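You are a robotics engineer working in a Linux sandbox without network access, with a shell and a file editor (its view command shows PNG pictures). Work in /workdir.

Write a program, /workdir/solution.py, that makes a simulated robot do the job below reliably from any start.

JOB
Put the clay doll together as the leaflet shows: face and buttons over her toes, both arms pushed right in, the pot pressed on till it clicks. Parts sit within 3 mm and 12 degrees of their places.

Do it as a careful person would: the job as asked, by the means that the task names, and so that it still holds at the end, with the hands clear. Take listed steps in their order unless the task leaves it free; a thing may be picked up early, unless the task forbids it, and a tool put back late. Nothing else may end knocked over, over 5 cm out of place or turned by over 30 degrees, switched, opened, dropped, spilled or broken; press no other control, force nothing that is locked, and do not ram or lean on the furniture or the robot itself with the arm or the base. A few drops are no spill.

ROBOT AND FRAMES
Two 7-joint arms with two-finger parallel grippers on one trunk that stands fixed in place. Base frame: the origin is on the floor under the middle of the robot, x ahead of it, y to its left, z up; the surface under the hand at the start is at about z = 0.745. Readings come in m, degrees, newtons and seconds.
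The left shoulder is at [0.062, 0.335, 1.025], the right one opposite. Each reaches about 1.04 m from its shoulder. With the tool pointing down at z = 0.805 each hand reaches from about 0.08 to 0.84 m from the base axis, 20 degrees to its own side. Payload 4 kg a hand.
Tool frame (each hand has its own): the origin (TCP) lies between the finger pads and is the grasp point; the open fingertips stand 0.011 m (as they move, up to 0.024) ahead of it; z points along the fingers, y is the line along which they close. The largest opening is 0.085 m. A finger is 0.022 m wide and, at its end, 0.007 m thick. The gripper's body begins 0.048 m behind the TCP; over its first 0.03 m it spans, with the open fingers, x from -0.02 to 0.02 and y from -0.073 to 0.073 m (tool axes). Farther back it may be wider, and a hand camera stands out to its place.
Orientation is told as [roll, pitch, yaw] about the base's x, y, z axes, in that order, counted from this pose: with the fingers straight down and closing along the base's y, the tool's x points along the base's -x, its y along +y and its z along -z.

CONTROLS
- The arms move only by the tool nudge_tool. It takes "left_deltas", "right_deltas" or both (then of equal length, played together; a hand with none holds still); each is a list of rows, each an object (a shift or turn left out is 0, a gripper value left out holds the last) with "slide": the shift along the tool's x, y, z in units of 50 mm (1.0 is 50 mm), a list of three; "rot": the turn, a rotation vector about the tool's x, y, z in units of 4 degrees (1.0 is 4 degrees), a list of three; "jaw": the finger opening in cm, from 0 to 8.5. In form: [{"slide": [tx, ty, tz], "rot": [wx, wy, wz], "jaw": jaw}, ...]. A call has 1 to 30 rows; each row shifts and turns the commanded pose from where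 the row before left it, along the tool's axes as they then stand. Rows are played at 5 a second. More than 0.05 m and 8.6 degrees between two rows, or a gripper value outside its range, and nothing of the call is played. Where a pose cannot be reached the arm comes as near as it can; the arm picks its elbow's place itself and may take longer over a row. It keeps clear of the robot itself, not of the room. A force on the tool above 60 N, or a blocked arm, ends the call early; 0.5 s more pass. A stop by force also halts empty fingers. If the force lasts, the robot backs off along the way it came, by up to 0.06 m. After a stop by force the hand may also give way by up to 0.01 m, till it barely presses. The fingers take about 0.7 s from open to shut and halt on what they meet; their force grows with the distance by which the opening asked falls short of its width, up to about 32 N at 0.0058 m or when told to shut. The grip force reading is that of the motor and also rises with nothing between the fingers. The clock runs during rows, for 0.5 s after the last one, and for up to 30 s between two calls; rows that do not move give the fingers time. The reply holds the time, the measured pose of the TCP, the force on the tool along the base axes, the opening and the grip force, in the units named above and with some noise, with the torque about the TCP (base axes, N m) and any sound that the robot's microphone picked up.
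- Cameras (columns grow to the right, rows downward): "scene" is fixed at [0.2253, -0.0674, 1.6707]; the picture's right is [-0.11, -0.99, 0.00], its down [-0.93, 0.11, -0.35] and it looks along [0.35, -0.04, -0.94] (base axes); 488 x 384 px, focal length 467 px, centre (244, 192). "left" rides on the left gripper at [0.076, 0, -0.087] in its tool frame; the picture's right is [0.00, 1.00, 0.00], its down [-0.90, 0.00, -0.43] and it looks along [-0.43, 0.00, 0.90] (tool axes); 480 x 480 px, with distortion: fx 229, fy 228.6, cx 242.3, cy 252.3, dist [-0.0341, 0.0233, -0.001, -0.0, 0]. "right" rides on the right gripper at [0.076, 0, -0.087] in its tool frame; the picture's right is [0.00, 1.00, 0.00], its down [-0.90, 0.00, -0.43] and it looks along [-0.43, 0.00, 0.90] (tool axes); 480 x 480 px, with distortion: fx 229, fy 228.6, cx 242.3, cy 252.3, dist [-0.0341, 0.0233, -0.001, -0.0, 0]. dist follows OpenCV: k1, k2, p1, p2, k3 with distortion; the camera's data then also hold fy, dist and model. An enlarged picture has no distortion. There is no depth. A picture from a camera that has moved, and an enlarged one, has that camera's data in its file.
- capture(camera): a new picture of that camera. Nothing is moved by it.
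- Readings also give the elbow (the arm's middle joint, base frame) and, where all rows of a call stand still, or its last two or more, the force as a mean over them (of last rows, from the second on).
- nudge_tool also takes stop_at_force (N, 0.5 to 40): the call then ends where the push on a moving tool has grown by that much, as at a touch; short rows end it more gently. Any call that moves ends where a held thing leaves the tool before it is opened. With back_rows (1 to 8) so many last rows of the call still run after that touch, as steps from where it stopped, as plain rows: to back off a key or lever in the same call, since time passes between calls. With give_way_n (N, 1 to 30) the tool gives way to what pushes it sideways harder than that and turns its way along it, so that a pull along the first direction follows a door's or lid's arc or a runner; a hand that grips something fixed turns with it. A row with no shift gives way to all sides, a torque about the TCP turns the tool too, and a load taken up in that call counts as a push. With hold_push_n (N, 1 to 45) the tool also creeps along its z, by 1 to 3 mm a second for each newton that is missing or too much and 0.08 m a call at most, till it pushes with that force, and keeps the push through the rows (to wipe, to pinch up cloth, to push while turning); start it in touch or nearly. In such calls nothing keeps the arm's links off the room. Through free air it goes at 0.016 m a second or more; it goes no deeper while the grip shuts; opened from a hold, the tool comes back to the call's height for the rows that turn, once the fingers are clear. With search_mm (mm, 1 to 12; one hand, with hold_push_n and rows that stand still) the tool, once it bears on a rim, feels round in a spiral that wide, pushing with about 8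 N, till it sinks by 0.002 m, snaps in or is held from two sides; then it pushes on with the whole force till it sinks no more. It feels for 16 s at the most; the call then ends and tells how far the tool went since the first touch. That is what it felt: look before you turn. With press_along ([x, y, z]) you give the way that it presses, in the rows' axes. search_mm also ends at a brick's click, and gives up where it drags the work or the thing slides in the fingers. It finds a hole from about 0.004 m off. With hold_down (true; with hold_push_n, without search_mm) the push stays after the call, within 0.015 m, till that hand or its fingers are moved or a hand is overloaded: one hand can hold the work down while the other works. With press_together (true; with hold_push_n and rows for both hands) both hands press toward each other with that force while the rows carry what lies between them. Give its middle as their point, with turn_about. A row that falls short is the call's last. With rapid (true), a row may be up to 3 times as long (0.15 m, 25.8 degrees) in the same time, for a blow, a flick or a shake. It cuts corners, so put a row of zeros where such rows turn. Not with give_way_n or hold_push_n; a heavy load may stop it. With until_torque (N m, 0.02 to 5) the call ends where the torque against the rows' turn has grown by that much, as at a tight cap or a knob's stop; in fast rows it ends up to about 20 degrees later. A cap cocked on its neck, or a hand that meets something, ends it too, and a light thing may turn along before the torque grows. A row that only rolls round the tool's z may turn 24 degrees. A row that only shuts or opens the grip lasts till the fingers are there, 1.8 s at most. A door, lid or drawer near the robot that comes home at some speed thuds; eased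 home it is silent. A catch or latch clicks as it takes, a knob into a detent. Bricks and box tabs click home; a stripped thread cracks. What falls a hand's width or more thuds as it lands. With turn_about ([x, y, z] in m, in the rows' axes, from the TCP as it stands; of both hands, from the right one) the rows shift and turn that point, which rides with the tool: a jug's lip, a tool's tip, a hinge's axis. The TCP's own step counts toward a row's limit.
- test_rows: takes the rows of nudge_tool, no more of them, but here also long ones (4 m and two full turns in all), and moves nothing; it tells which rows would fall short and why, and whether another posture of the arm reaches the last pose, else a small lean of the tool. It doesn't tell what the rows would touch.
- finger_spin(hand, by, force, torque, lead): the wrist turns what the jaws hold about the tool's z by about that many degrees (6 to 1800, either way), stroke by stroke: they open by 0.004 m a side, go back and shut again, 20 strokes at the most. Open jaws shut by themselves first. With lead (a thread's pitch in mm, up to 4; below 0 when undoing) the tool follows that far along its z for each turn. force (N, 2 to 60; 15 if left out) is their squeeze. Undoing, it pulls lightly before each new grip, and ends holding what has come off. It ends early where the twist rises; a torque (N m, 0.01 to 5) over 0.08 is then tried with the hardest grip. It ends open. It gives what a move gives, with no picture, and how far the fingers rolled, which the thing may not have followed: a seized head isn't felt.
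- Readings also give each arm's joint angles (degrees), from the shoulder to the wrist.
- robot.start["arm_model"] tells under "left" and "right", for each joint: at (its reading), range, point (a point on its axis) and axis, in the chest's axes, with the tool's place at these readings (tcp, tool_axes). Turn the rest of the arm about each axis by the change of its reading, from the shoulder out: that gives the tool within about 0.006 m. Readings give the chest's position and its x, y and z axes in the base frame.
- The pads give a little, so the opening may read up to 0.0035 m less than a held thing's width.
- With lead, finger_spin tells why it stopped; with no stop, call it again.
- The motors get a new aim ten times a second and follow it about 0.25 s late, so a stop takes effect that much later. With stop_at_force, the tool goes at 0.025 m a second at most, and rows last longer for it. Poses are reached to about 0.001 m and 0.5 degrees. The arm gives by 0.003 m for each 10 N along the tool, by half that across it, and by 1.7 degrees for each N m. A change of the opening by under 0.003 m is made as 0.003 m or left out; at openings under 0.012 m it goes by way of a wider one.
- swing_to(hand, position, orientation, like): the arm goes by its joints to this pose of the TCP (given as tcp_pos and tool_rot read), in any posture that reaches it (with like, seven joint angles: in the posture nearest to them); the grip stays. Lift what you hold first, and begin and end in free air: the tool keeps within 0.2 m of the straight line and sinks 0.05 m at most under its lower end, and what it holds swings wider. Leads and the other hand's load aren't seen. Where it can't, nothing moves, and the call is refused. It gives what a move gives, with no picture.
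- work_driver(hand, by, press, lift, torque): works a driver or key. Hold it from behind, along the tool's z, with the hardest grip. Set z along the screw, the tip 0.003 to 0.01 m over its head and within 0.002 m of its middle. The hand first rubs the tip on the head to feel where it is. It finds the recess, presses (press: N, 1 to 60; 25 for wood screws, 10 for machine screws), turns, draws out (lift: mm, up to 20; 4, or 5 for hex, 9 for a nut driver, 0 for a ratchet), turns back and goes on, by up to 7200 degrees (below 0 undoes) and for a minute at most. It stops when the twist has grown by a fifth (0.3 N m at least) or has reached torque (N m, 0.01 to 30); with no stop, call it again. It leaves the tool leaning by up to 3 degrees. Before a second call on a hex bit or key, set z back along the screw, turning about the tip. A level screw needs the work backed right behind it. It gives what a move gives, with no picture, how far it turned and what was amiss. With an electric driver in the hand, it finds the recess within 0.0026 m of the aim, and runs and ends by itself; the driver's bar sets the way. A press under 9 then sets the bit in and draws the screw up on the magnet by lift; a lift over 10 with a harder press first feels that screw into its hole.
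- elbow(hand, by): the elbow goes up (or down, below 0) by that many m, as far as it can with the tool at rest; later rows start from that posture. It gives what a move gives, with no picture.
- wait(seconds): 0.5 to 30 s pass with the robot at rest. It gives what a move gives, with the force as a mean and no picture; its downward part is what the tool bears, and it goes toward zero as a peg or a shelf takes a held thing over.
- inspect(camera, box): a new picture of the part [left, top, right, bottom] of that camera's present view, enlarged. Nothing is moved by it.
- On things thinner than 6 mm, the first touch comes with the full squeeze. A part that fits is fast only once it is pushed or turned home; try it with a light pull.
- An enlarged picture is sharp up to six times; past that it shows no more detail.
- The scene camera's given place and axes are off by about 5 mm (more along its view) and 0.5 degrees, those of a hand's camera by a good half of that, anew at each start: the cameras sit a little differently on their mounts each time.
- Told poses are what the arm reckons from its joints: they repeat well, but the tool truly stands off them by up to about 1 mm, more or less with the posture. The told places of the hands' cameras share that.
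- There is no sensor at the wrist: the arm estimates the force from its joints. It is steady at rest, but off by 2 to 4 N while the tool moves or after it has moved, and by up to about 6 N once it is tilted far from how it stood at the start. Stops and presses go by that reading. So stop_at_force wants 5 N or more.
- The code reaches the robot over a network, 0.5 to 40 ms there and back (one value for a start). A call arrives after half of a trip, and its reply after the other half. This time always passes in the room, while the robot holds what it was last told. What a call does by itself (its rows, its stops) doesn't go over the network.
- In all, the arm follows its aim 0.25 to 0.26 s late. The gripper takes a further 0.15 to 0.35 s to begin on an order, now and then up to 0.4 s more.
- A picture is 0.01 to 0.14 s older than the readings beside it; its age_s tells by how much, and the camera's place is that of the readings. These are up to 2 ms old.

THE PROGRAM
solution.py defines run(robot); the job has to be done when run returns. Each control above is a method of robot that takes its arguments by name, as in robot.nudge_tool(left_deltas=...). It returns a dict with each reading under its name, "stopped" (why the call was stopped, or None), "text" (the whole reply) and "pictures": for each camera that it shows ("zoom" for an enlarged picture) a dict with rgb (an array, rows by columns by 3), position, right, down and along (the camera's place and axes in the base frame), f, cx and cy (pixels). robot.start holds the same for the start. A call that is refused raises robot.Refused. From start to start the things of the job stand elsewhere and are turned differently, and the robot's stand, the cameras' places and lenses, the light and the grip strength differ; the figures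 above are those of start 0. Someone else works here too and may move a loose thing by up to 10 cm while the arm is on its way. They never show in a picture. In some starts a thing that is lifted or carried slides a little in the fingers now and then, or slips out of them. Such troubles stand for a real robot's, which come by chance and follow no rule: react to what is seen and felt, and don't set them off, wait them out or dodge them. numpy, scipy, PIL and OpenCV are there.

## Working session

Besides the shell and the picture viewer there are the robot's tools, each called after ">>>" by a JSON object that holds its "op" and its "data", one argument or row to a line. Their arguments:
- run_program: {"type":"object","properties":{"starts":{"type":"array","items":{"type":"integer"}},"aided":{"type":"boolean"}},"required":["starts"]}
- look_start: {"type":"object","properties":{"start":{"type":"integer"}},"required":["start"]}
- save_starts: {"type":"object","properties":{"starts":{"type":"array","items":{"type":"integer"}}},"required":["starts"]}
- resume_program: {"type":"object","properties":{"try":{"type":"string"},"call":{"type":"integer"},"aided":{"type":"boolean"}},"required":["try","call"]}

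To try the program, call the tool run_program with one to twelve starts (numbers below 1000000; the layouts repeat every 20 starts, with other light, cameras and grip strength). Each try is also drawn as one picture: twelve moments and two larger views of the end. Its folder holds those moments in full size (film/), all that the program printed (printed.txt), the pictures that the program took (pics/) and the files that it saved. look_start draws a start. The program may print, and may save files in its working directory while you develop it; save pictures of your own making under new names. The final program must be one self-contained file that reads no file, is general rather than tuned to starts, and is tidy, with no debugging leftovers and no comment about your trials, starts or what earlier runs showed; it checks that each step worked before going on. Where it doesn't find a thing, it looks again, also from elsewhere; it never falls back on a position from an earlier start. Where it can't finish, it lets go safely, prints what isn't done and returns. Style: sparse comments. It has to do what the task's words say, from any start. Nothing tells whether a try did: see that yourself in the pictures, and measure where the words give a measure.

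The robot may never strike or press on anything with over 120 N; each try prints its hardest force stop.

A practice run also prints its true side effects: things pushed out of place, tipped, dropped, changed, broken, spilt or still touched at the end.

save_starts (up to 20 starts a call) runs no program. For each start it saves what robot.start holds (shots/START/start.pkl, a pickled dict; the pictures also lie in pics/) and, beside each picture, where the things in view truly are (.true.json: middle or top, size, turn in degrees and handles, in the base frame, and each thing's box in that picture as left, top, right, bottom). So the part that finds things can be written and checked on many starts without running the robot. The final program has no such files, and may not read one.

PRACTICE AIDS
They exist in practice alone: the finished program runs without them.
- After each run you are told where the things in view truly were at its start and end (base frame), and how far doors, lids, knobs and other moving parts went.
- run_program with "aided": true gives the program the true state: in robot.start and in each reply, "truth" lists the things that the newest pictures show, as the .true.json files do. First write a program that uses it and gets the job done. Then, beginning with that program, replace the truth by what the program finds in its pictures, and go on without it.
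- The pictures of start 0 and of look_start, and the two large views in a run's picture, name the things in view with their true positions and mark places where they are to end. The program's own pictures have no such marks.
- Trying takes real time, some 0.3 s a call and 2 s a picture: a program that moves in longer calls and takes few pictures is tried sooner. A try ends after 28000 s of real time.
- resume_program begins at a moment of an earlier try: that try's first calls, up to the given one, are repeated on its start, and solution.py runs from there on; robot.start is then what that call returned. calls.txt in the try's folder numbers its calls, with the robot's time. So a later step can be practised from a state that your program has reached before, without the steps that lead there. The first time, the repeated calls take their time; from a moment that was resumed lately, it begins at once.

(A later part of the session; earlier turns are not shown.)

>>> {"op": "run_program", "data": {
  "starts": [1,3,7,8,10,16,17,19],
  "aided": true
}}

```text
start 1: the program ran to its end; ended at 1136 s after 775 calls; force stops 0; side effects: none; picture: runs/029_start1/film.png
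truly, at the start (base frame, m): doll skirt middle [0.628, 0.09, 0.788], turned -90.0 degrees; doll belt middle [0.523, 0.17, 0.767], turned -90.0 degrees; doll bodice middle [0.628, 0.17, 0.779], turned -90.0 degrees; doll necklace middle [0.523, 0.09, 0.766], turned -90.0 degrees; doll head middle [0.727, 0.021, 0.761], turned -47.0 degrees; head pad middle [0.523, -0.24, 0.766], turned -90.0 degrees; raised arm middle [0.628, -0.214, 0.83], turned -90.0 degrees; lowered arm middle [0.62, -0.253, 0.789], turned -90.0 degrees; doll pot middle [0.647, -0.138, 0.767], turned -77.0 degrees; doll plinth middle [0.578, -0.035, 0.835], turned -90.0 degrees; doll board middle [0.578, -0.035, 0.778], turned -90.0 degrees; orange t-shirt middle [0.721, 0.405, 0.777], its own corners (two of the hem, then the upper outer ends) [[0.642, 0.4, 0.746], [0.714, 0.408, 0.746], [0.77, 0.306, 0.746], [0.666, 0.482, 0.746]], the middle of its top edge [0.805, 0.382, 0.75], 20% lying open; doll leaflet middle [0.855, -0.049, 0.878], turned -92.0 degrees
truly, at the end (base frame, m): doll skirt middle [0.578, -0.036, 0.794], turned -90.0 degrees; doll belt middle [0.578, -0.036, 0.823], turned -90.0 degrees; doll bodice middle [0.578, -0.036, 0.843], turned -92.0 degrees; doll necklace middle [0.578, -0.036, 0.862], turned -92.0 degrees; doll head middle [0.583, -0.036, 0.883], turned -92.0 degrees; head pad middle [0.578, -0.036, 0.903], turned -92.0 degrees; raised arm middle [0.579, -0.013, 0.876], turned -94.0 degrees; lowered arm middle [0.57, -0.059, 0.835], turned -90.0 degrees; doll pot middle [0.578, -0.036, 0.92], turned -98.0 degrees; doll plinth middle [0.578, -0.036, 0.835], turned -90.0 degrees; doll board middle [0.578, -0.035, 0.778], turned -90.0 degrees; orange t-shirt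 middle [0.721, 0.405, 0.777], its own corners (two of the hem, then the upper outer ends) [[0.642, 0.4, 0.746], [0.714, 0.408, 0.746], [0.77, 0.306, 0.746], [0.666, 0.482, 0.746]], the middle of its top edge [0.805, 0.382, 0.75], 20% lying open
the pot isn't where it was. | The doll is together. 1454s

start 3: the program ran to its end; ended at 870 s after 620 calls; force stops 0; side effects: none; picture: runs/029_start3/film.png
truly, at the start (base frame, m): doll skirt middle [0.628, 0.14, 0.788], turned -90.0 degrees; doll belt middle [0.523, 0.22, 0.767], turned -90.0 degrees; doll bodice middle [0.628, 0.22, 0.779], turned -90.0 degrees; doll necklace middle [0.523, 0.14, 0.766], turned -90.0 degrees; doll head middle [0.724, -0.1, 0.762], turned -81.0 degrees; head pad middle [0.523, -0.19, 0.766], turned -90.0 degrees; raised arm middle [0.628, -0.164, 0.83], turned -90.0 degrees; lowered arm middle [0.62, -0.203, 0.789], turned -90.0 degrees; doll pot middle [0.584, -0.099, 0.767], turned -134.0 degrees; doll plinth middle [0.578, 0.015, 0.835], turned -90.0 degrees; doll board middle [0.578, 0.015, 0.778], turned -90.0 degrees; orange t-shirt middle [0.721, 0.455, 0.777], its own corners (two of the hem, then the upper outer ends) [[0.642, 0.45, 0.746], [0.714, 0.458, 0.746], [0.77, 0.356, 0.746], [0.666, 0.532, 0.746]], the middle of its top edge [0.805, 0.432, 0.75], 20% lying open; doll leaflet middle [0.847, 0.015, 0.878], turned -89.0 degrees
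truly, at the end (base frame, m): doll skirt middle [0.579, 0.017, 0.794], turned -89.0 degrees; doll belt middle [0.579, 0.017, 0.823], turned -90.0 degrees; doll bodice middle [0.578, 0.017, 0.843], turned -90.0 degrees; doll necklace middle [0.578, 0.017, 0.862], turned -89.0 degrees; doll head middle [0.583, 0.017, 0.883], turned -90.0 degrees; raised arm middle [0.473, 0.102, 0.761], turned -162.0 degrees; lowered arm middle [0.62, -0.203, 0.789], turned -90.0 degrees; doll pot middle [0.578, 0.017, 0.92], turned 157.0 degrees; doll plinth middle [0.578, 0.017, 0.835], turned -90.0 degrees; doll board middle [0.578, 0.015, 0.778], turned -90.0 degrees; orange t-shirt middle [0.721, 0.455, 0.777], its own corners (two of the hem, then the upper outer ends) [[0.642, 0.45, 0.746], [0.714, 0.458, 0.746], [0.77, 0.356, 0.746], [0.666, 0.532, 0.746]], the middle of its top edge [0.805, 0.432, 0.75], 20% lying open
there is no room for the left hand. | there is no room for the left hand. | there is no room for the left hand. | there is no room for the left hand. | there is no room for the left hand. | there is no room for the left hand. | there is no room for the left hand. | Not done: raised arm, lowered arm (there is no room for the left hand) 918s

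start 7: the program ran to its end; ended at 574 s after 417 calls; force stops 0; side effects: none; picture: runs/029_start7/film.png
truly, at the start (base frame, m): doll skirt middle [0.528, 0.04, 0.788], turned -90.0 degrees; doll belt middle [0.423, 0.12, 0.767], turned -90.0 degrees; doll bodice middle [0.528, 0.12, 0.779], turned -90.0 degrees; doll necklace middle [0.423, 0.04, 0.766], turned -90.0 degrees; doll head middle [0.619, -0.228, 0.762], turned -156.0 degrees; head pad middle [0.423, -0.29, 0.766], turned -90.0 degrees; raised arm middle [0.528, -0.264, 0.83], turned -90.0 degrees; lowered arm middle [0.52, -0.303, 0.789], turned -90.0 degrees; doll pot middle [0.638, -0.13, 0.759], turned -94.0 degrees; orange t-shirt middle [0.621, 0.355, 0.777], its own corners (two of the hem, then the upper outer ends) [[0.542, 0.35, 0.746], [0.614, 0.358, 0.746], [0.67, 0.256, 0.746], [0.566, 0.432, 0.746]], the middle of its top edge [0.705, 0.332, 0.75], 20% lying open; doll plinth middle [0.478, -0.085, 0.835], turned -90.0 degrees; doll board middle [0.478, -0.085, 0.778], turned -90.0 degrees; doll leaflet middle [0.746, -0.087, 0.878], turned -90.0 degrees
truly, at the end (base frame, m): doll skirt middle [0.478, -0.085, 0.794], turned -91.0 degrees; doll belt middle [0.477, -0.085, 0.823], turned -90.0 degrees; doll bodice middle [0.477, -0.085, 0.843], turned -90.0 degrees; doll necklace middle [0.478, -0.085, 0.862], turned -90.0 degrees; doll head middle [0.555, -0.029, 0.771], turned 112.0 degrees; head pad middle [0.423, -0.29, 0.766], turned -90.0 degrees; raised arm middle [0.528, -0.264, 0.83], turned -90.0 degrees; lowered arm middle [0.52, -0.303, 0.789], turned -90.0 degrees; doll pot middle [0.638, -0.13, 0.759], turned -94.0 degrees;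 orange t-shirt middle [0.621, 0.355, 0.777], its own corners (two of the hem, then the upper outer ends) [[0.542, 0.35, 0.746], [0.614, 0.358, 0.746], [0.67, 0.256, 0.746], [0.566, 0.432, 0.746]], the middle of its top edge [0.705, 0.332, 0.75], 20% lying open; doll plinth middle [0.478, -0.085, 0.835], turned -90.0 degrees; doll board middle [0.478, -0.085, 0.778], turned -90.0 degrees; doll leaflet middle [0.746, -0.087, 0.878], turned -90.0 degrees
the left hand has no free way. | the left hand has no free way. | the left hand has no free way. | the left hand has no free way. | the left hand has no free way. | the left hand has no free way. | the left hand has no free way. | Not done: head, pad, pot, raised arm, lowered arm (the left hand has n 574s

start 8: the program ran to its end; ended at 1097 s after 785 calls; force stops 0; side effects: none; picture: runs/029_start8/film.png
truly, at the start (base frame, m): doll skirt middle [0.528, 0.09, 0.788], turned -90.0 degrees; doll belt middle [0.423, 0.17, 0.767], turned -90.0 degrees; doll bodice middle [0.528, 0.17, 0.779], turned -90.0 degrees; doll necklace middle [0.423, 0.09, 0.766], turned -90.0 degrees; doll head middle [0.277, 0.059, 0.761], turned 50.0 degrees; head pad middle [0.423, -0.24, 0.766], turned -90.0 degrees; raised arm middle [0.528, -0.214, 0.83], turned -90.0 degrees; lowered arm middle [0.52, -0.253, 0.789], turned -90.0 degrees; doll pot middle [0.579, -0.105, 0.767], turned -143.0 degrees; orange t-shirt middle [0.621, 0.404, 0.777], its own corners (two of the hem, then the upper outer ends) [[0.542, 0.4, 0.746], [0.614, 0.408, 0.746], [0.67, 0.306, 0.746], [0.566, 0.481, 0.746]], the middle of its top edge [0.705, 0.382, 0.75], 20% lying open; doll plinth middle [0.478, -0.035, 0.835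], turned -90.0 degrees; doll board middle [0.478, -0.035, 0.778], turned -90.0 degrees; doll leaflet middle [0.724, -0.042, 0.878], turned -88.0 degrees
truly, at the end (base frame, m): doll skirt middle [0.48, -0.037, 0.794], turned -94.0 degrees; doll belt middle [0.481, -0.037, 0.823], turned -94.0 degrees; doll bodice middle [0.481, -0.037, 0.843], turned -94.0 degrees; doll necklace middle [0.481, -0.037, 0.862], turned -94.0 degrees; doll head middle [0.485, -0.037, 0.883], turned -94.0 degrees; head pad middle [0.481, -0.037, 0.903], turned -94.0 degrees; raised arm middle [0.483, -0.013, 0.876], turned -98.0 degrees; lowered arm middle [0.471, -0.059, 0.835], turned -93.0 degrees; doll pot middle [0.48, -0.037, 0.92], turned -152.0 degrees; orange t-shirt middle [0.621, 0.404, 0.777], its own corners (two of the hem, then the upper outer ends) [[0.542, 0.4, 0.746], [0.614, 0.408, 0.746], [0.67, 0.306, 0.746], [0.566, 0.481, 0.746]], the middle of its top edge [0.705, 0.382, 0.75], 20% lying open; doll plinth middle [0.48, -0.037, 0.835], turned -92.0 degrees; doll board middle [0.478, -0.035, 0.778], turned -90.0 degrees; doll leaflet middle [0.724, -0.042, 0.878], turned -88.0 degrees
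not right home: raised arm. | The doll is together. 1446s

start 10: the program ran to its end; ended at 683 s after 456 calls; force stops 0; side effects: none; picture: runs/029_start10/film.png
truly, at the start (base frame, m): doll skirt middle [0.678, 0.09, 0.788], turned -90.0 degrees; doll belt middle [0.573, 0.17, 0.767], turned -90.0 degrees; doll bodice middle [0.678, 0.17, 0.779], turned -90.0 degrees; doll necklace middle [0.573, 0.09, 0.766], turned -90.0 degrees; doll head middle [0.723, -0.033, 0.772], turned 175.0 degrees; head pad middle [0.573, -0.24, 0.766], turned -90.0 degrees; raised arm middle [0.678, -0.214, 0.83], turned -90.0 degrees; lowered arm middle [0.67, -0.253, 0.789], turned -90.0 degrees; doll pot middle [0.767, -0.185, 0.76], turned 93.0 degrees; doll plinth middle [0.628, -0.035, 0.835], turned -90.0 degrees; doll board middle [0.628, -0.035, 0.778], turned -90.0 degrees
truly, at the end (base frame, m): doll skirt middle [0.628, -0.034, 0.794], turned -91.0 degrees; doll belt middle [0.628, -0.034, 0.823], turned -89.0 degrees; doll bodice middle [0.628, -0.034, 0.843], turned -91.0 degrees; doll necklace middle [0.628, -0.035, 0.862], turned -91.0 degrees; doll head middle [0.633, -0.035, 0.883], turned -92.0 degrees; head pad middle [0.628, -0.035, 0.903], turned -90.0 degrees; raised arm middle [0.678, -0.214, 0.83], turned -90.0 degrees; lowered arm middle [0.67, -0.253, 0.789], turned -90.0 degrees; doll pot middle [0.767, -0.185, 0.759], turned 94.0 degrees; doll plinth middle [0.628, -0.035, 0.835], turned -90.0 degrees; doll board middle [0.628, -0.035, 0.778], turned -90.0 degrees; orange t-shirt middle [0.771, 0.405, 0.777], its own corners (two of the hem, then the upper outer ends) [[0.692, 0.4, 0.746], [0.764, 0.408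, 0.746], [0.82, 0.306, 0.746], [0.716, 0.482, 0.746]], the middle of its top edge [0.855, 0.382, 0.75], 20% lying open
there is no way to take the pot. | there is no way to take the pot. | there is no way to take the pot. | there is no way to take the pot. | there is no way to take the pot. | there is no way to take the pot. | there is no way to take the pot. | Not done: pot, raised arm, lowered arm (there is no way to take the po 697s

start 16: the program ran to its end; ended at 385 s after 215 calls; force stops 0; side effects: none; picture: runs/029_start16/film.png
truly, at the start (base frame, m): doll skirt middle [0.528, -0.01, 0.788], turned -90.0 degrees; doll belt middle [0.423, 0.07, 0.767], turned -90.0 degrees; doll bodice middle [0.528, 0.07, 0.779], turned -90.0 degrees; doll necklace middle [0.423, -0.01, 0.766], turned -90.0 degrees; doll head middle [0.444, -0.268, 0.773], turned -127.0 degrees; head pad middle [0.423, -0.34, 0.766], turned -90.0 degrees; raised arm middle [0.528, -0.314, 0.83], turned -90.0 degrees; lowered arm middle [0.52, -0.353, 0.789], turned -90.0 degrees; doll pot middle [0.592, -0.244, 0.767], turned -46.0 degrees; doll plinth middle [0.478, -0.135, 0.835], turned -90.0 degrees; doll board middle [0.478, -0.135, 0.778], turned -90.0 degrees; doll leaflet middle [0.749, -0.099, 0.878], turned -96.0 degrees; orange t-shirt middle [0.621, 0.305, 0.777], its own corners (two of the hem, then the upper outer ends) [[0.542, 0.3, 0.746], [0.614, 0.308, 0.746], [0.67, 0.206, 0.746], [0.566, 0.382, 0.746]], the middle of its top edge [0.705, 0.282, 0.75], 20% lying open
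truly, at the end (base frame, m): doll skirt middle [0.459, -0.134, 0.794], turned -65.0 degrees; doll belt middle [0.423, 0.07, 0.767], turned -90.0 degrees; doll bodice middle [0.528, 0.07, 0.779], turned -90.0 degrees; doll necklace middle [0.423, -0.01, 0.766], turned -90.0 degrees; doll head middle [0.444, -0.268, 0.773], turned -126.0 degrees; head pad middle [0.423, -0.34, 0.766], turned -90.0 degrees; raised arm middle [0.528, -0.314, 0.83], turned -90.0 degrees; lowered arm middle [0.52, -0.353, 0.789], turned -90.0 degrees; doll pot middle [0.592, -0.244, 0.767], turned -46.0 degrees; doll plinth middle [0.459, -0.134, 0.835], turned -64.0 degrees; orange t-shirt middle [0.621, 0.305, 0.777], its own corners (two of the hem, then the upper outer ends) [[0.542, 0.3, 0.746], [0.614, 0.308, 0.746], [0.67, 0.206, 0.746], [0.566, 0.382, 0.746]], the middle of its top edge [0.705, 0.282, 0.75], 20% lying open; doll board middle [0.478, -0.135, 0.778], turned -90.0 degrees; doll leaflet middle [0.749, -0.099, 0.878], turned -96.0 degrees
the doll isn't where it was. | the doll isn't where it was. | the doll isn't where it was. | the doll isn't where it was. | the doll isn't where it was. | the doll isn't where it was. | the doll isn't where it was. | Not done: skirt, belt, bodice, necklace, head, pad, pot, raised arm, l 322s

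start 17: the program ran to its end; ended at 618 s after 476 calls; force stops 0; side effects: none; picture: runs/029_start17/film.png
truly, at the start (base frame, m): doll skirt middle [0.678, 0.09, 0.788], turned -90.0 degrees; doll belt middle [0.573, 0.17, 0.767], turned -90.0 degrees; doll bodice middle [0.678, 0.17, 0.779], turned -90.0 degrees; doll necklace middle [0.573, 0.09, 0.766], turned -90.0 degrees; doll head middle [0.378, 0.167, 0.761], turned 3.0 degrees; head pad middle [0.573, -0.24, 0.766], turned -90.0 degrees; raised arm middle [0.678, -0.214, 0.83], turned -90.0 degrees; lowered arm middle [0.67, -0.253, 0.789], turned -90.0 degrees; doll pot middle [0.726, -0.094, 0.767], turned -173.0 degrees; doll plinth middle [0.628, -0.035, 0.835], turned -90.0 degrees; doll board middle [0.628, -0.035, 0.778], turned -90.0 degrees; orange t-shirt middle [0.771, 0.404, 0.777], its own corners (two of the hem, then the upper outer ends) [[0.692, 0.4, 0.746], [0.764, 0.408, 0.746], [0.82, 0.306, 0.746], [0.716, 0.481, 0.746]], the middle of its top edge [0.855, 0.382, 0.75], 20% lying open; doll leaflet middle [0.891, -0.101, 0.878], turned -92.0 degrees
truly, at the end (base frame, m): doll skirt middle [0.628, -0.035, 0.794], turned -89.0 degrees; doll belt middle [0.628, -0.035, 0.823], turned -89.0 degrees; doll bodice middle [0.628, -0.034, 0.843], turned -90.0 degrees; doll necklace middle [0.628, -0.035, 0.862], turned -90.0 degrees; doll head middle [0.547, -0.09, 0.772], turned -41.0 degrees; head pad middle [0.573, -0.24, 0.766], turned -90.0 degrees; raised arm middle [0.678, -0.214, 0.83], turned -90.0 degrees; lowered arm middle [0.67, -0.253, 0.789], turned -90.0 degrees; doll pot middle [0.726, -0.094, 0.767], turned -173.0 degrees;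 doll plinth middle [0.628, -0.035, 0.835], turned -90.0 degrees; doll board middle [0.628, -0.035, 0.778], turned -90.0 degrees; orange t-shirt middle [0.771, 0.404, 0.777], its own corners (two of the hem, then the upper outer ends) [[0.692, 0.4, 0.746], [0.764, 0.408, 0.746], [0.82, 0.306, 0.746], [0.716, 0.481, 0.746]], the middle of its top edge [0.855, 0.382, 0.75], 20% lying open
the necklace won't line up. | the head has turned in the fingers. | the head has turned in the fingers. | the head has turned in the fingers. | the head has turned in the fingers. | the head has turned in the fingers. | the head has turned in the fingers. | the head has turned in the fingers. | Not done: head, pad, pot, raised arm, lowered arm (the head has turned 653s

start 19: the program ran to its end; ended at 1110 s after 765 calls; force stops 0; side effects: none; picture: runs/029_start19/film.png
truly, at the start (base frame, m): doll skirt middle [0.528, 0.09, 0.788], turned -90.0 degrees; doll belt middle [0.423, 0.17, 0.767], turned -90.0 degrees; doll bodice middle [0.528, 0.17, 0.779], turned -90.0 degrees; doll necklace middle [0.423, 0.09, 0.766], turned -90.0 degrees; doll head middle [0.28, -0.148, 0.76], turned -6.0 degrees; head pad middle [0.423, -0.24, 0.766], turned -90.0 degrees; raised arm middle [0.528, -0.214, 0.83], turned -90.0 degrees; lowered arm middle [0.52, -0.253, 0.789], turned -90.0 degrees; doll pot middle [0.586, -0.133, 0.767], turned 77.0 degrees; doll plinth middle [0.478, -0.035, 0.835], turned -90.0 degrees; doll board middle [0.478, -0.035, 0.778], turned -90.0 degrees; orange t-shirt middle [0.621, 0.405, 0.777], its own corners (two of the hem, then the upper outer ends) [[0.542, 0.4, 0.746], [0.614, 0.408, 0.746], [0.67, 0.306, 0.746],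 [0.566, 0.482, 0.746]], the middle of its top edge [0.705, 0.382, 0.75], 20% lying open; doll leaflet middle [0.743, 0.031, 0.878], turned -92.0 degrees
truly, at the end (base frame, m): doll skirt middle [0.48, -0.035, 0.794], turned -91.0 degrees; doll belt middle [0.48, -0.035, 0.823], turned -91.0 degrees; doll bodice middle [0.48, -0.035, 0.843], turned -92.0 degrees; doll necklace middle [0.48, -0.035, 0.862], turned -92.0 degrees; doll head middle [0.485, -0.035, 0.883], turned -92.0 degrees; head pad middle [0.48, -0.035, 0.903], turned -93.0 degrees; raised arm middle [0.482, -0.012, 0.876], turned -93.0 degrees; lowered arm middle [0.472, -0.057, 0.834], turned -91.0 degrees; doll pot middle [0.48, -0.035, 0.92], turned 70.0 degrees; orange t-shirt middle [0.621, 0.405, 0.777], its own corners (two of the hem, then the upper outer ends) [[0.542, 0.4, 0.746], [0.614, 0.408, 0.746], [0.67, 0.306, 0.746], [0.566, 0.482, 0.746]], the middle of its top edge [0.705, 0.382, 0.75], 20% lying open; doll plinth middle [0.48, -0.035, 0.835], turned -91.0 degrees; doll board middle [0.478, -0.035, 0.778], turned -90.0 degrees; doll leaflet middle [0.743, 0.031, 0.878], turned -92.0 degrees
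The doll is together. 1500s
```

```bash
cd /workdir; ls runs | tail -8
```

```text
029_start1
029_start10
029_start16
029_start17
029_start19
029_start3
029_start7
029_start8
```

```bash
cd /workdir; cat > tr <<'E'
#!/bin/bash
# tr run [n before] [n after] [k-th trouble]: log around a trouble
/workdir/lg $1 0 9999 "${5:-zzzz}" | sed -E 's/bod.* t([0-9]) rel/t\1 rel/' | grep -v "^Trying" > /tmp/l.txt; n=$(grep -n TROUBLE /tmp/l.txt | sed -n "${4:-1}p" | cut -d: -f1); sed -n "$((n>${2:-8}?n-${2:-8}:1)),$((n+${3:-4}))p" /tmp/l.txt
E
chmod +x tr; mv tr tb; for s in 3 7 16; do echo "== $s"; ./tb 029_start$s/ 9 12 | uniq; done; echo == 17; ./tb 029_start17 10 2 1 present; ./tb 029_start17 16 3 2
```

```text
== 3
== 7
== 16
== 17
[283 414s] travel right [450. -270. 1040.] az 75 tilt 20 cam 0.3 [-9. 10. -3. 101. -21. 68. 89.] [-23. 2. -28. -1. 6. -2. -6.] [0.]
[283 414s] GRASP necklace left az -90 tilt 36 axis [-1. -0. -0.] centre in tool [-7.89 0. 21.25]
[285 419s] travel left [572.31 117.35 816.09] az -90 tilt 36 cam 0.6 [-14. 52. -28. 91. -22. 40. 103.] [-3. 2. -7. 0. 9. -2. -7.] [0.]
[293 427s] shut 0.022 [0. 0.5 2.]
[298 438s] travel right [648.13 -104.4 949.18] az 105 tilt 55 cam -0.8 [2. 59. 10. 53. -59. 94. -61.] [-12. 2. -34. -1. 26. -11. -10.] [0.]
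[301 441s] travel left [619.56 8.03 950.57] az -88 tilt 37 cam 0.6 [1. 46. -24. 72. -22. 54. 85.] [-5. 2. -10. 0. 9. -2. -6.] [0.]
[305 441s] REL [-6.88 35.76 68.49] [-0.19 -0.57 -0.16] doll 0.1 d[0.44 1.64 -1.08] yaw 0.0 tilt 0
[311 447s] REL [0.43 0.42 59.44] [-2.42 -1.55 0.42] doll 0.1 d[0.46 1.52 -1.12] yaw 0.0 tilt 0
[315 450s] REL [0.64 -0.35 60.38] [-2.33 -1.19 0.18] doll 0.2 d[0.39 1.69 -0.43] yaw 0.0 tilt 0
[319 453s] REL [-0.34 0.17 60.19] [3.03 1.08 0.21] doll 0.1 d[0.4 1.7 -0.59] yaw 0.0 tilt 0
[319 453s] TROUBLE in carry_out : the necklace won't line up
[323 459s] travel right [592.61 -96.47 949.29] az 60 tilt 55 cam -0.8 [8. 32. 8. 112. -92. 48. -46.] [-19. 2. -26. -1. 5. -13. 1.] [0.]
[326 461s] travel left [633.76 8.14 950.08] az -91 tilt 36 cam 0.6 [3. 48. -23. 65. -20. 60. 81.] [-4. 2. -10. 0. 10. -1. -6.] [0.]
[365 507s] present 0.90 0.87 plinth [628.37 -34.02 754.2] [0.08 0.04 0.3] d[0.42 0.87 -0.8] yaw 0.0 tilt 0
[366 507s] present 0.59 0.91 necklace [628.43 -34. 858.21] [0.24 0.08 0.17] d[0.44 0.99 -0.29] yaw 0.0 tilt 0
[366 507s] SEAT necklace True [0.02 0.17 0.2]
[366 507s] === SAVED necklace
[366 507s] GRASP head right az -8 tilt 8 axis [0.71 -0.71 -0.] centre in tool [2.78 3.43 14.83]
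[370 519s] travel right [369.94 165.08 809.99] az -8 tilt 8 cam -0.1 [54. 50. -15. 78. 24. 54. 52.] [-10. 5. -21. -1. 19. 7. -12.] [1.76]
[371 519s] present 0.79 0.84 head [384.95 155.63 750.1] [-36.03 23.89 75.37] d[-0.19 0.84 -0.3] yaw 93.0 tilt 43
[373 521s] present 0.76 0.81 head [384.81 155.5 750.18] [-36.07 23.88 75.11] d[-0.29 0.74 -0.23] yaw 93.0 tilt 43
[378 527s] shut 0.0373 [-0.5 -1.1 5.5]
[381 531s] present 0.77 0.84 head [385.15 155.36 773.97] [-33.77 28.44 78.99] d[-1.03 0.96 0.08] yaw 97.0 tilt 43
[383 540s] travel left [647.12 35.98 949.02] az -105 tilt 55 cam -0.8 [4. 59. -2. 52. -52. 86. -67.] [-8. 2. -24. -0. 19. -7. -7.] [0.]
[384 540s] present 0.90 0.90 plinth [627.49 -33.26 753.92] [0.08 0.03 0.19] d[-0.47 1.63 -1.08] yaw 0.0 tilt 0
[388 547s] travel right [576.67 -60.03 951.53] az 37 tilt 37 cam 0.6 [13. 25. -14. 108. -11. 12. 27.] [-16. 4. -22. -0. 48. 2. -44.] [0.77]
[392 547s] present 0.67 0.83 head [582.91 -54.54 922.48] [-0.22 0.49 -0.04] d[-0.09 -0.48 0.44] yaw 0.0 tilt 0
[392 547s] present 0.67 0.83 head [582.85 -54.59 922.6] [-0.31 0.61 -0.78] d[-0.11 -0.57 0.55] yaw 0.0 tilt 0
[392 547s] REL [-45.24 -19.41 56.54] [-0.4 0.58 -1.21] doll 0.4 d[-0.1 0.28 0.06] yaw 0.0 tilt 0
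[392 547s] TROUBLE in carry_out : the head has turned in the fingers
[394 550s] present 0.81 0.85 head [583.21 -54.53 921.53] [-0.1 0.04 0.25] d[0.08 -0.48 -0.47] yaw 0.0 tilt 0
[396 552s] travel left [646.59 35.4 949.89] az -105 tilt 55 cam -0.8 [4. 59. -2. 52. -52. 86. -67.] [-9. 2. -24. -0. 19. -7. -8.] [0.]
[397 552s] present 0.88 0.90 plinth [627.55 -33.77 753.69] [0.08 0.03 0.56] d[-0.4 1.11 -1.32] yaw 0.0 tilt 0awk: fatal: cannot open file `/workdir/runs/029_start3/calls.txt/log.txt' for reading: Not a directory
awk: fatal: cannot open file `/workdir/runs/029_start7/calls.txt/log.txt' for reading: Not a directory
awk: fatal: cannot open file `/workdir/runs/029_start16/calls.txt/log.txt' for reading: Not a directory
```

```bash
cd /workdir && wc -l src/*.py && ls runs | tail -20
```

```text
   85 src/a_head.py
   75 src/b_kin.py
  127 src/c_mesh.py
  148 src/d_shapes.py
  341 src/e_vision.py
   85 src/f_parts.py
  273 src/g_robot.py
  243 src/h_find.py
  202 src/i_take.py
  332 src/j_fit.py
 1911 total
019_start0
020_start0
021_start2
021_start4
021_start6
022_start4
023_start4
024_start4
025_start4
026_start4
027_start4
028_start4
029_start1
029_start10
029_start16
029_start17
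029_start19
029_start3
029_start7
029_start8
```

```bash
cd /workdir && cat src/a_head.py src/b_kin.py src/f_parts.py
```

```text
"""Assembles the clay doll: skirt, belt, bodice, necklace, head, pad, pot, then both arms."""
from contextlib import suppress
from copy import copy
from functools import cached_property, lru_cache
from itertools import product, takewhile

import cv2
import numpy as np
from scipy.interpolate import CubicSpline
from scipy.spatial import cKDTree
from scipy.spatial.transform import Rotation

MM = 1e-3
EX, EY, EZ = np.eye(3)
TOOL_DOWN = np.diag([-1.0, 1.0, -1.0])
HANDS = ("left", "right")
TABLE = 0.745


class Trouble(Exception):
    """A step did not work; it may be tried again."""


# ---------------------------------------------------------------- poses

def unit(v):
    v = np.asarray(v, float)
    return v / np.maximum(np.linalg.norm(v, axis=-1, keepdims=True), 1e-12)


def pose(p=(0, 0, 0), R=None):
    T = np.eye(4)
    T[:3, 3] = p
    if R is not None:
        T[:3, :3] = R
    return T


def turn(axis, degrees):
    return Rotation.from_rotvec(unit(axis) * np.radians(degrees)).as_matrix()


def inv(T):
    return pose(-T[:3, :3].T @ T[:3, 3], T[:3, :3].T)


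def apply(T, points):
    return np.asarray(points, float) @ T[:3, :3].T + T[:3, 3]


def shifted(T, by):
    return pose(T[:3, 3] + by, T[:3, :3])


def backed(T, by):
    return T @ pose(-by * EZ)


def rotvec(R):
    return Rotation.from_matrix(R).as_rotvec()


def twist(x):
    return pose(x[:3], Rotation.from_rotvec(x[3:]).as_matrix())


def gap(A, B):
    """Distance (m) and angle (degrees) between two poses."""
    return np.linalg.norm(A[:3, 3] - B[:3, 3]), np.degrees(np.linalg.norm(rotvec(A[:3, :3].T @ B[:3, :3])))


def between(A, B, step, degrees):
    """Evenly spaced poses on the straight way from A (left out) to B."""
    d, a = gap(A, B)
    n = int(max(1, np.ceil(d / step), np.ceil(a / degrees)))
    w = rotvec(A[:3, :3].T @ B[:3, :3])
    return [pose(A[:3, 3] + (B[:3, 3] - A[:3, 3]) * k / n, A[:3, :3] @ Rotation.from_rotvec(w * k / n).as_matrix())
            for k in range(1, n + 1)]


def aim(azimuth, tilt, flipped=False):
    """Tool axes for fingers that lean from straight down toward an azimuth; flipped puts the camera on top."""
    R = turn(EZ, azimuth) @ turn(EY, -tilt) @ TOOL_DOWN
    return R @ turn(EZ, 180) if flipped else R


# ---------------------------------------------------------------- kinematics

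EASY_POSTURES = np.radians([[-5, 40, -18, 90, 0, 65, roll] for roll in (-100, 10, 110)])


class Chain:
    """One arm's kinematics, for many postures (radians) at a time. Elbow and wrist stay bent, and to one side."""

    def __init__(self, model, chest):
        self.home = np.radians(model["at"])
        self.low, self.high = np.radians(np.array(model["range"]) + [8, -8]).T
        self.low[[3, 5]] = np.radians([30, 12])
        self.points = apply(chest, model["point"])
        self.axes = unit(np.array(model["axis"]) @ chest[:3, :3].T)
        self.tool = chest @ pose(model["tcp"], Rotation.from_matrix(np.array(model["tool_axes"]).T).as_matrix())
        self.skew = np.cross(np.eye(3)[None], self.axes[:, None])
        self.side = np.sign(self.points[0, 1])

    def forward(self, q):
        """Tool axes, tool place, and each joint's place and axis."""
        d = (np.atleast_2d(q) - self.home)[:, :, None, None]
        steps = np.eye(3) + np.sin(d) * self.skew + (1 - np.cos(d)) * (self.skew @ self.skew)
        R, p = np.tile(np.eye(3), (len(d), 1, 1)), np.zeros((len(d), 3))
        points, axes = [], []
        for j in range(7):
            points.append(R @ self.points[j] + p)
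            axes.append(R @ self.axes[j])
            R = R @ steps[:, j]
            p = points[-1] - R @ self.points[j]
        return R @ self.tool[:3, :3], R @ self.tool[:3, 3] + p, np.stack(points, 1), np.stack(axes, 1)

    def solve(self, goals, seeds):
        """For each goal a posture near its seed, and whether that reaches it."""
        q, busy = np.array(seeds, float), np.arange(len(seeds))
        for _ in range(22):
            R, p, points, axes = self.forward(q[busy])
            miss = np.hstack([goals[busy, :3, 3] - p, 0.3 * rotvec(goals[busy, :3, :3] @ R.transpose(0, 2, 1))])
            Jt = np.concatenate([np.cross(axes, p[:, None] - points), 0.3 * axes], 2)
            eager = Jt * np.array([1, 1, 1, 1, 3, 3, 3])[:, None]
            dq = (eager @ np.linalg.solve(Jt.transpose(0, 2, 1) @ eager + 2e-4 * np.eye(6), miss[..., None]))[..., 0]
            dq *= np.minimum(1, 0.5 / (np.abs(dq).max(1, keepdims=True) + 1e-9))
            q[busy] = np.clip(q[busy] + dq, self.low, self.high)
            busy = busy[np.linalg.norm(miss, axis=1) > 5e-4]
            if not len(busy):
                break
        return q, ~np.isin(np.arange(len(q)), busy)

    def strain(self, q):
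        """Low for postures with the elbow up, the wrist clear of the trunk and all joints far from their ends."""
        joints = self.forward(q)[2]
        elbow, wrist = joints[:, 3], joints[:, 5]
        margins = np.degrees(np.minimum(q - self.low, self.high - q))
        return ((np.maximum(0, [30, 30, 30, 15, 40, 20, 40] - margins) ** 2).sum(1) / 400
                + 60 * np.maximum(0, self.points[1, 2] + 0.15 - elbow[:, 2]) ** 2
                + 60 * np.maximum(0, 0.2 - self.side * elbow[:, 1]) ** 2
                + 40 * np.maximum(0, -self.side * wrist[:, 1]) ** 2
                + 400 * np.maximum(0, 0.27 - wrist[:, 0]) ** 2)

    def postures(self, goals):
        """The easiest posture for each goal, and its strain; that is infinite where the goal is out of reach."""
        n, m = len(goals), len(EASY_POSTURES)
        q, reached = self.solve(np.repeat(goals, m, 0), np.tile(EASY_POSTURES, (n, 1)))
        strain = np.where(reached, self.strain(q), np.inf).reshape(n, m)
        return q.reshape(n, m, 7)[np.arange(n), strain.argmin(1)], strain.min(1)

    def sweep(self, first, last):
        """The tool's poses while the joints go evenly from one posture to another."""
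        R, p, _, _ = self.forward(np.linspace(first, last, int(np.abs(last - first).sum() / 0.04) + 2))
        poses = [pose(p[0], R[0])]
        for T in map(pose, p, R):
            distance, angle = gap(poses[-1], T)
            if distance > 0.02 or angle > 5:
                poses.append(T)
        return poses[1:]

# ---------------------------------------------------------------- the doll's parts

class Thing:
    """A shape and its pose in the base frame; the pose doesn't count while the thing is lost."""

    def __init__(self, name, mesh, spacing=2.5 * MM, T=None):
        self.name, self.mesh, self.T = name, mesh, T
        self.cloud = mesh.cloud(spacing)
        self.turns, self.lost = 1, T is None

    @property
    def centre(self):
        return apply(self.T, self.mesh.centre)

    @property
    def points(self):
        return apply(self.T, self.cloud)


class Part(Thing):
    """A part with its place on the doll (mm), in how many turns about z it looks alike, and how it can be pinched."""

    def __init__(self, name, mesh, place, turns, pinches):
        super().__init__(name, mesh)
        self.place, self.turns, self.pinches = np.array(place) * MM, turns, pinches
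        self.side = np.sign(place[1])
        self.snaps = bool(self.side) or name == "pot"
        self.outward = self.side * EY if self.side else EZ
        self.depth = PEG if self.side else ROD_TIP - self.place[2]
        if self.side:
            self.home = pose(np.array([50, -200 + 13 * self.side, 47.5]) * MM, turn(EX, -1.9 * self.side))
        else:
            self.home = pose(np.array([*SEATS[name], 8]) * MM)

    @cached_property
    def grips(self):
        """Tool poses in the part's frame, with their openings and their costs."""
        grips = []
        for centre, axis, width, cost, spots in self.pinches:
            hand = gripper(width * MM + 1.5 * MM)
            down = unit(np.cross(axis, np.cross(axis, EZ + 0.001 * EX)))
            for sign, angle, (across, deep, risk) in product((1, -1), range(0, 360, 12), spots):
                z = turn(axis, angle) @ down
                R = np.stack([np.cross(sign * axis, z), sign * axis, z], 1)
                G = pose(np.array(centre) * MM - R @ [across * MM, 0, fingertip(width * MM) - deep * MM], R)
                if not self.side or hand.room(apply(inv(G), self.cloud)) > -0.2 * MM:
                    grips.append((G, width * MM, cost + risk))
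        return tuple(np.array(column) for column in zip(*grips))


def make_parts():
    """The parts in the leaflet's order. A pinch: middle, axis, width, cost, and spots on the pad with their costs."""
    edge = [(7.3, 3.7, 0.6), (-7.3, 3.7, 0.6), (0, 4, 0.6)]
    inner = [(5.5, 5.5, 0.3), (-5.5, 5.5, 0.3), (0, 10, 0)]

    def round_about(height, width, spots, cost=0, step=15):
        return [((0, 0, height), turn(EZ, a) @ EX, width, cost, spots) for a in range(0, 180, step)]

    def ring(name, height, place, radius, colour, trim):
        pinches = round_about(height - 2.5, 2 * radius, edge) + round_about(height - 1.3, 2 * radius, edge, 1, 30)
        return Part(name, make_ring(radius, height, colour, trim), (0, 0, place), 4, pinches)

    def arm(name, side, limb, bangle):
        line = smooth(limb, 14)
        pinches = [((0, 6 * side, 0), turn(EY, a) @ EX, 13.7, abs(a) / 30, edge + inner) for a in (0, -20, 20)]
        for k, angle in product((7, 10), range(0, 180, 30)):
            ahead = line[k + 1] - line[k - 1]
            pinches.append((line[k], turn(ahead, angle) @ unit(np.cross(ahead, EY)), 10, 3, edge + inner))
        return Part(name, make_arm(side, limb, bangle), SOCKET * [1, side, 1] + 72 * EZ, 1, pinches)

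    bodice = [((0, 0, 19), EX, 25, 0, inner), ((0, 0, 21), EY, 33.5, 0.7, inner), ((0, 0, 16), EZ, 32, 1, inner)]
    slanted = [((0, 0, 17), turn(EZ, a) @ turn(EX, b) @ EY, 38, 0.8, inner[2:])
               for a in range(-40, 41, 20) for b in (-40, -20, 20, 40)]
    head = round_about(17, 38, inner)[3:10] + slanted + [((0, 0, 17), EZ, 34, 1, inner[2:])]
    return [Part("skirt", make_skirt(), (0, 0, 14), 4, round_about(9, 57, inner, 0, 30)),
            ring("belt", 8, 64, 14.55, "gold", beads(16, 14, 4, 1.5, "green")),
            Part("bodice", make_bodice(), (0, 0, 72), 1, bodice),
            ring("necklace", 7, 104, 11.05, "white", beads(16, 10.1, 3.5, 2.1, "white")),
            Part("head", make_head(), (0, 0, 111), 1, head),
            ring("pad", 7, 145, 12.55, "red", beads(12, 12, 3.5, 1.2, "gold")),
            Part("pot", make_pot(), (0, 0, 152.3), 24, round_about(11, 29.7, inner)),
            arm("raised arm", 1, [(0.1, 6.8, 0.1), (-0.5, 17.25, 16.4), (-1, 17, 35.4), (0, 9.55, 56.65)], (166, 175)),
            arm("lowered arm", -1, [(-2.1, -7.2, -1.2), (-0.3, -14.2, -12.7), (-6.5, -14.8, -21.9), (-15.9, -11.05, -27.75)],
                (158, 169))]
```

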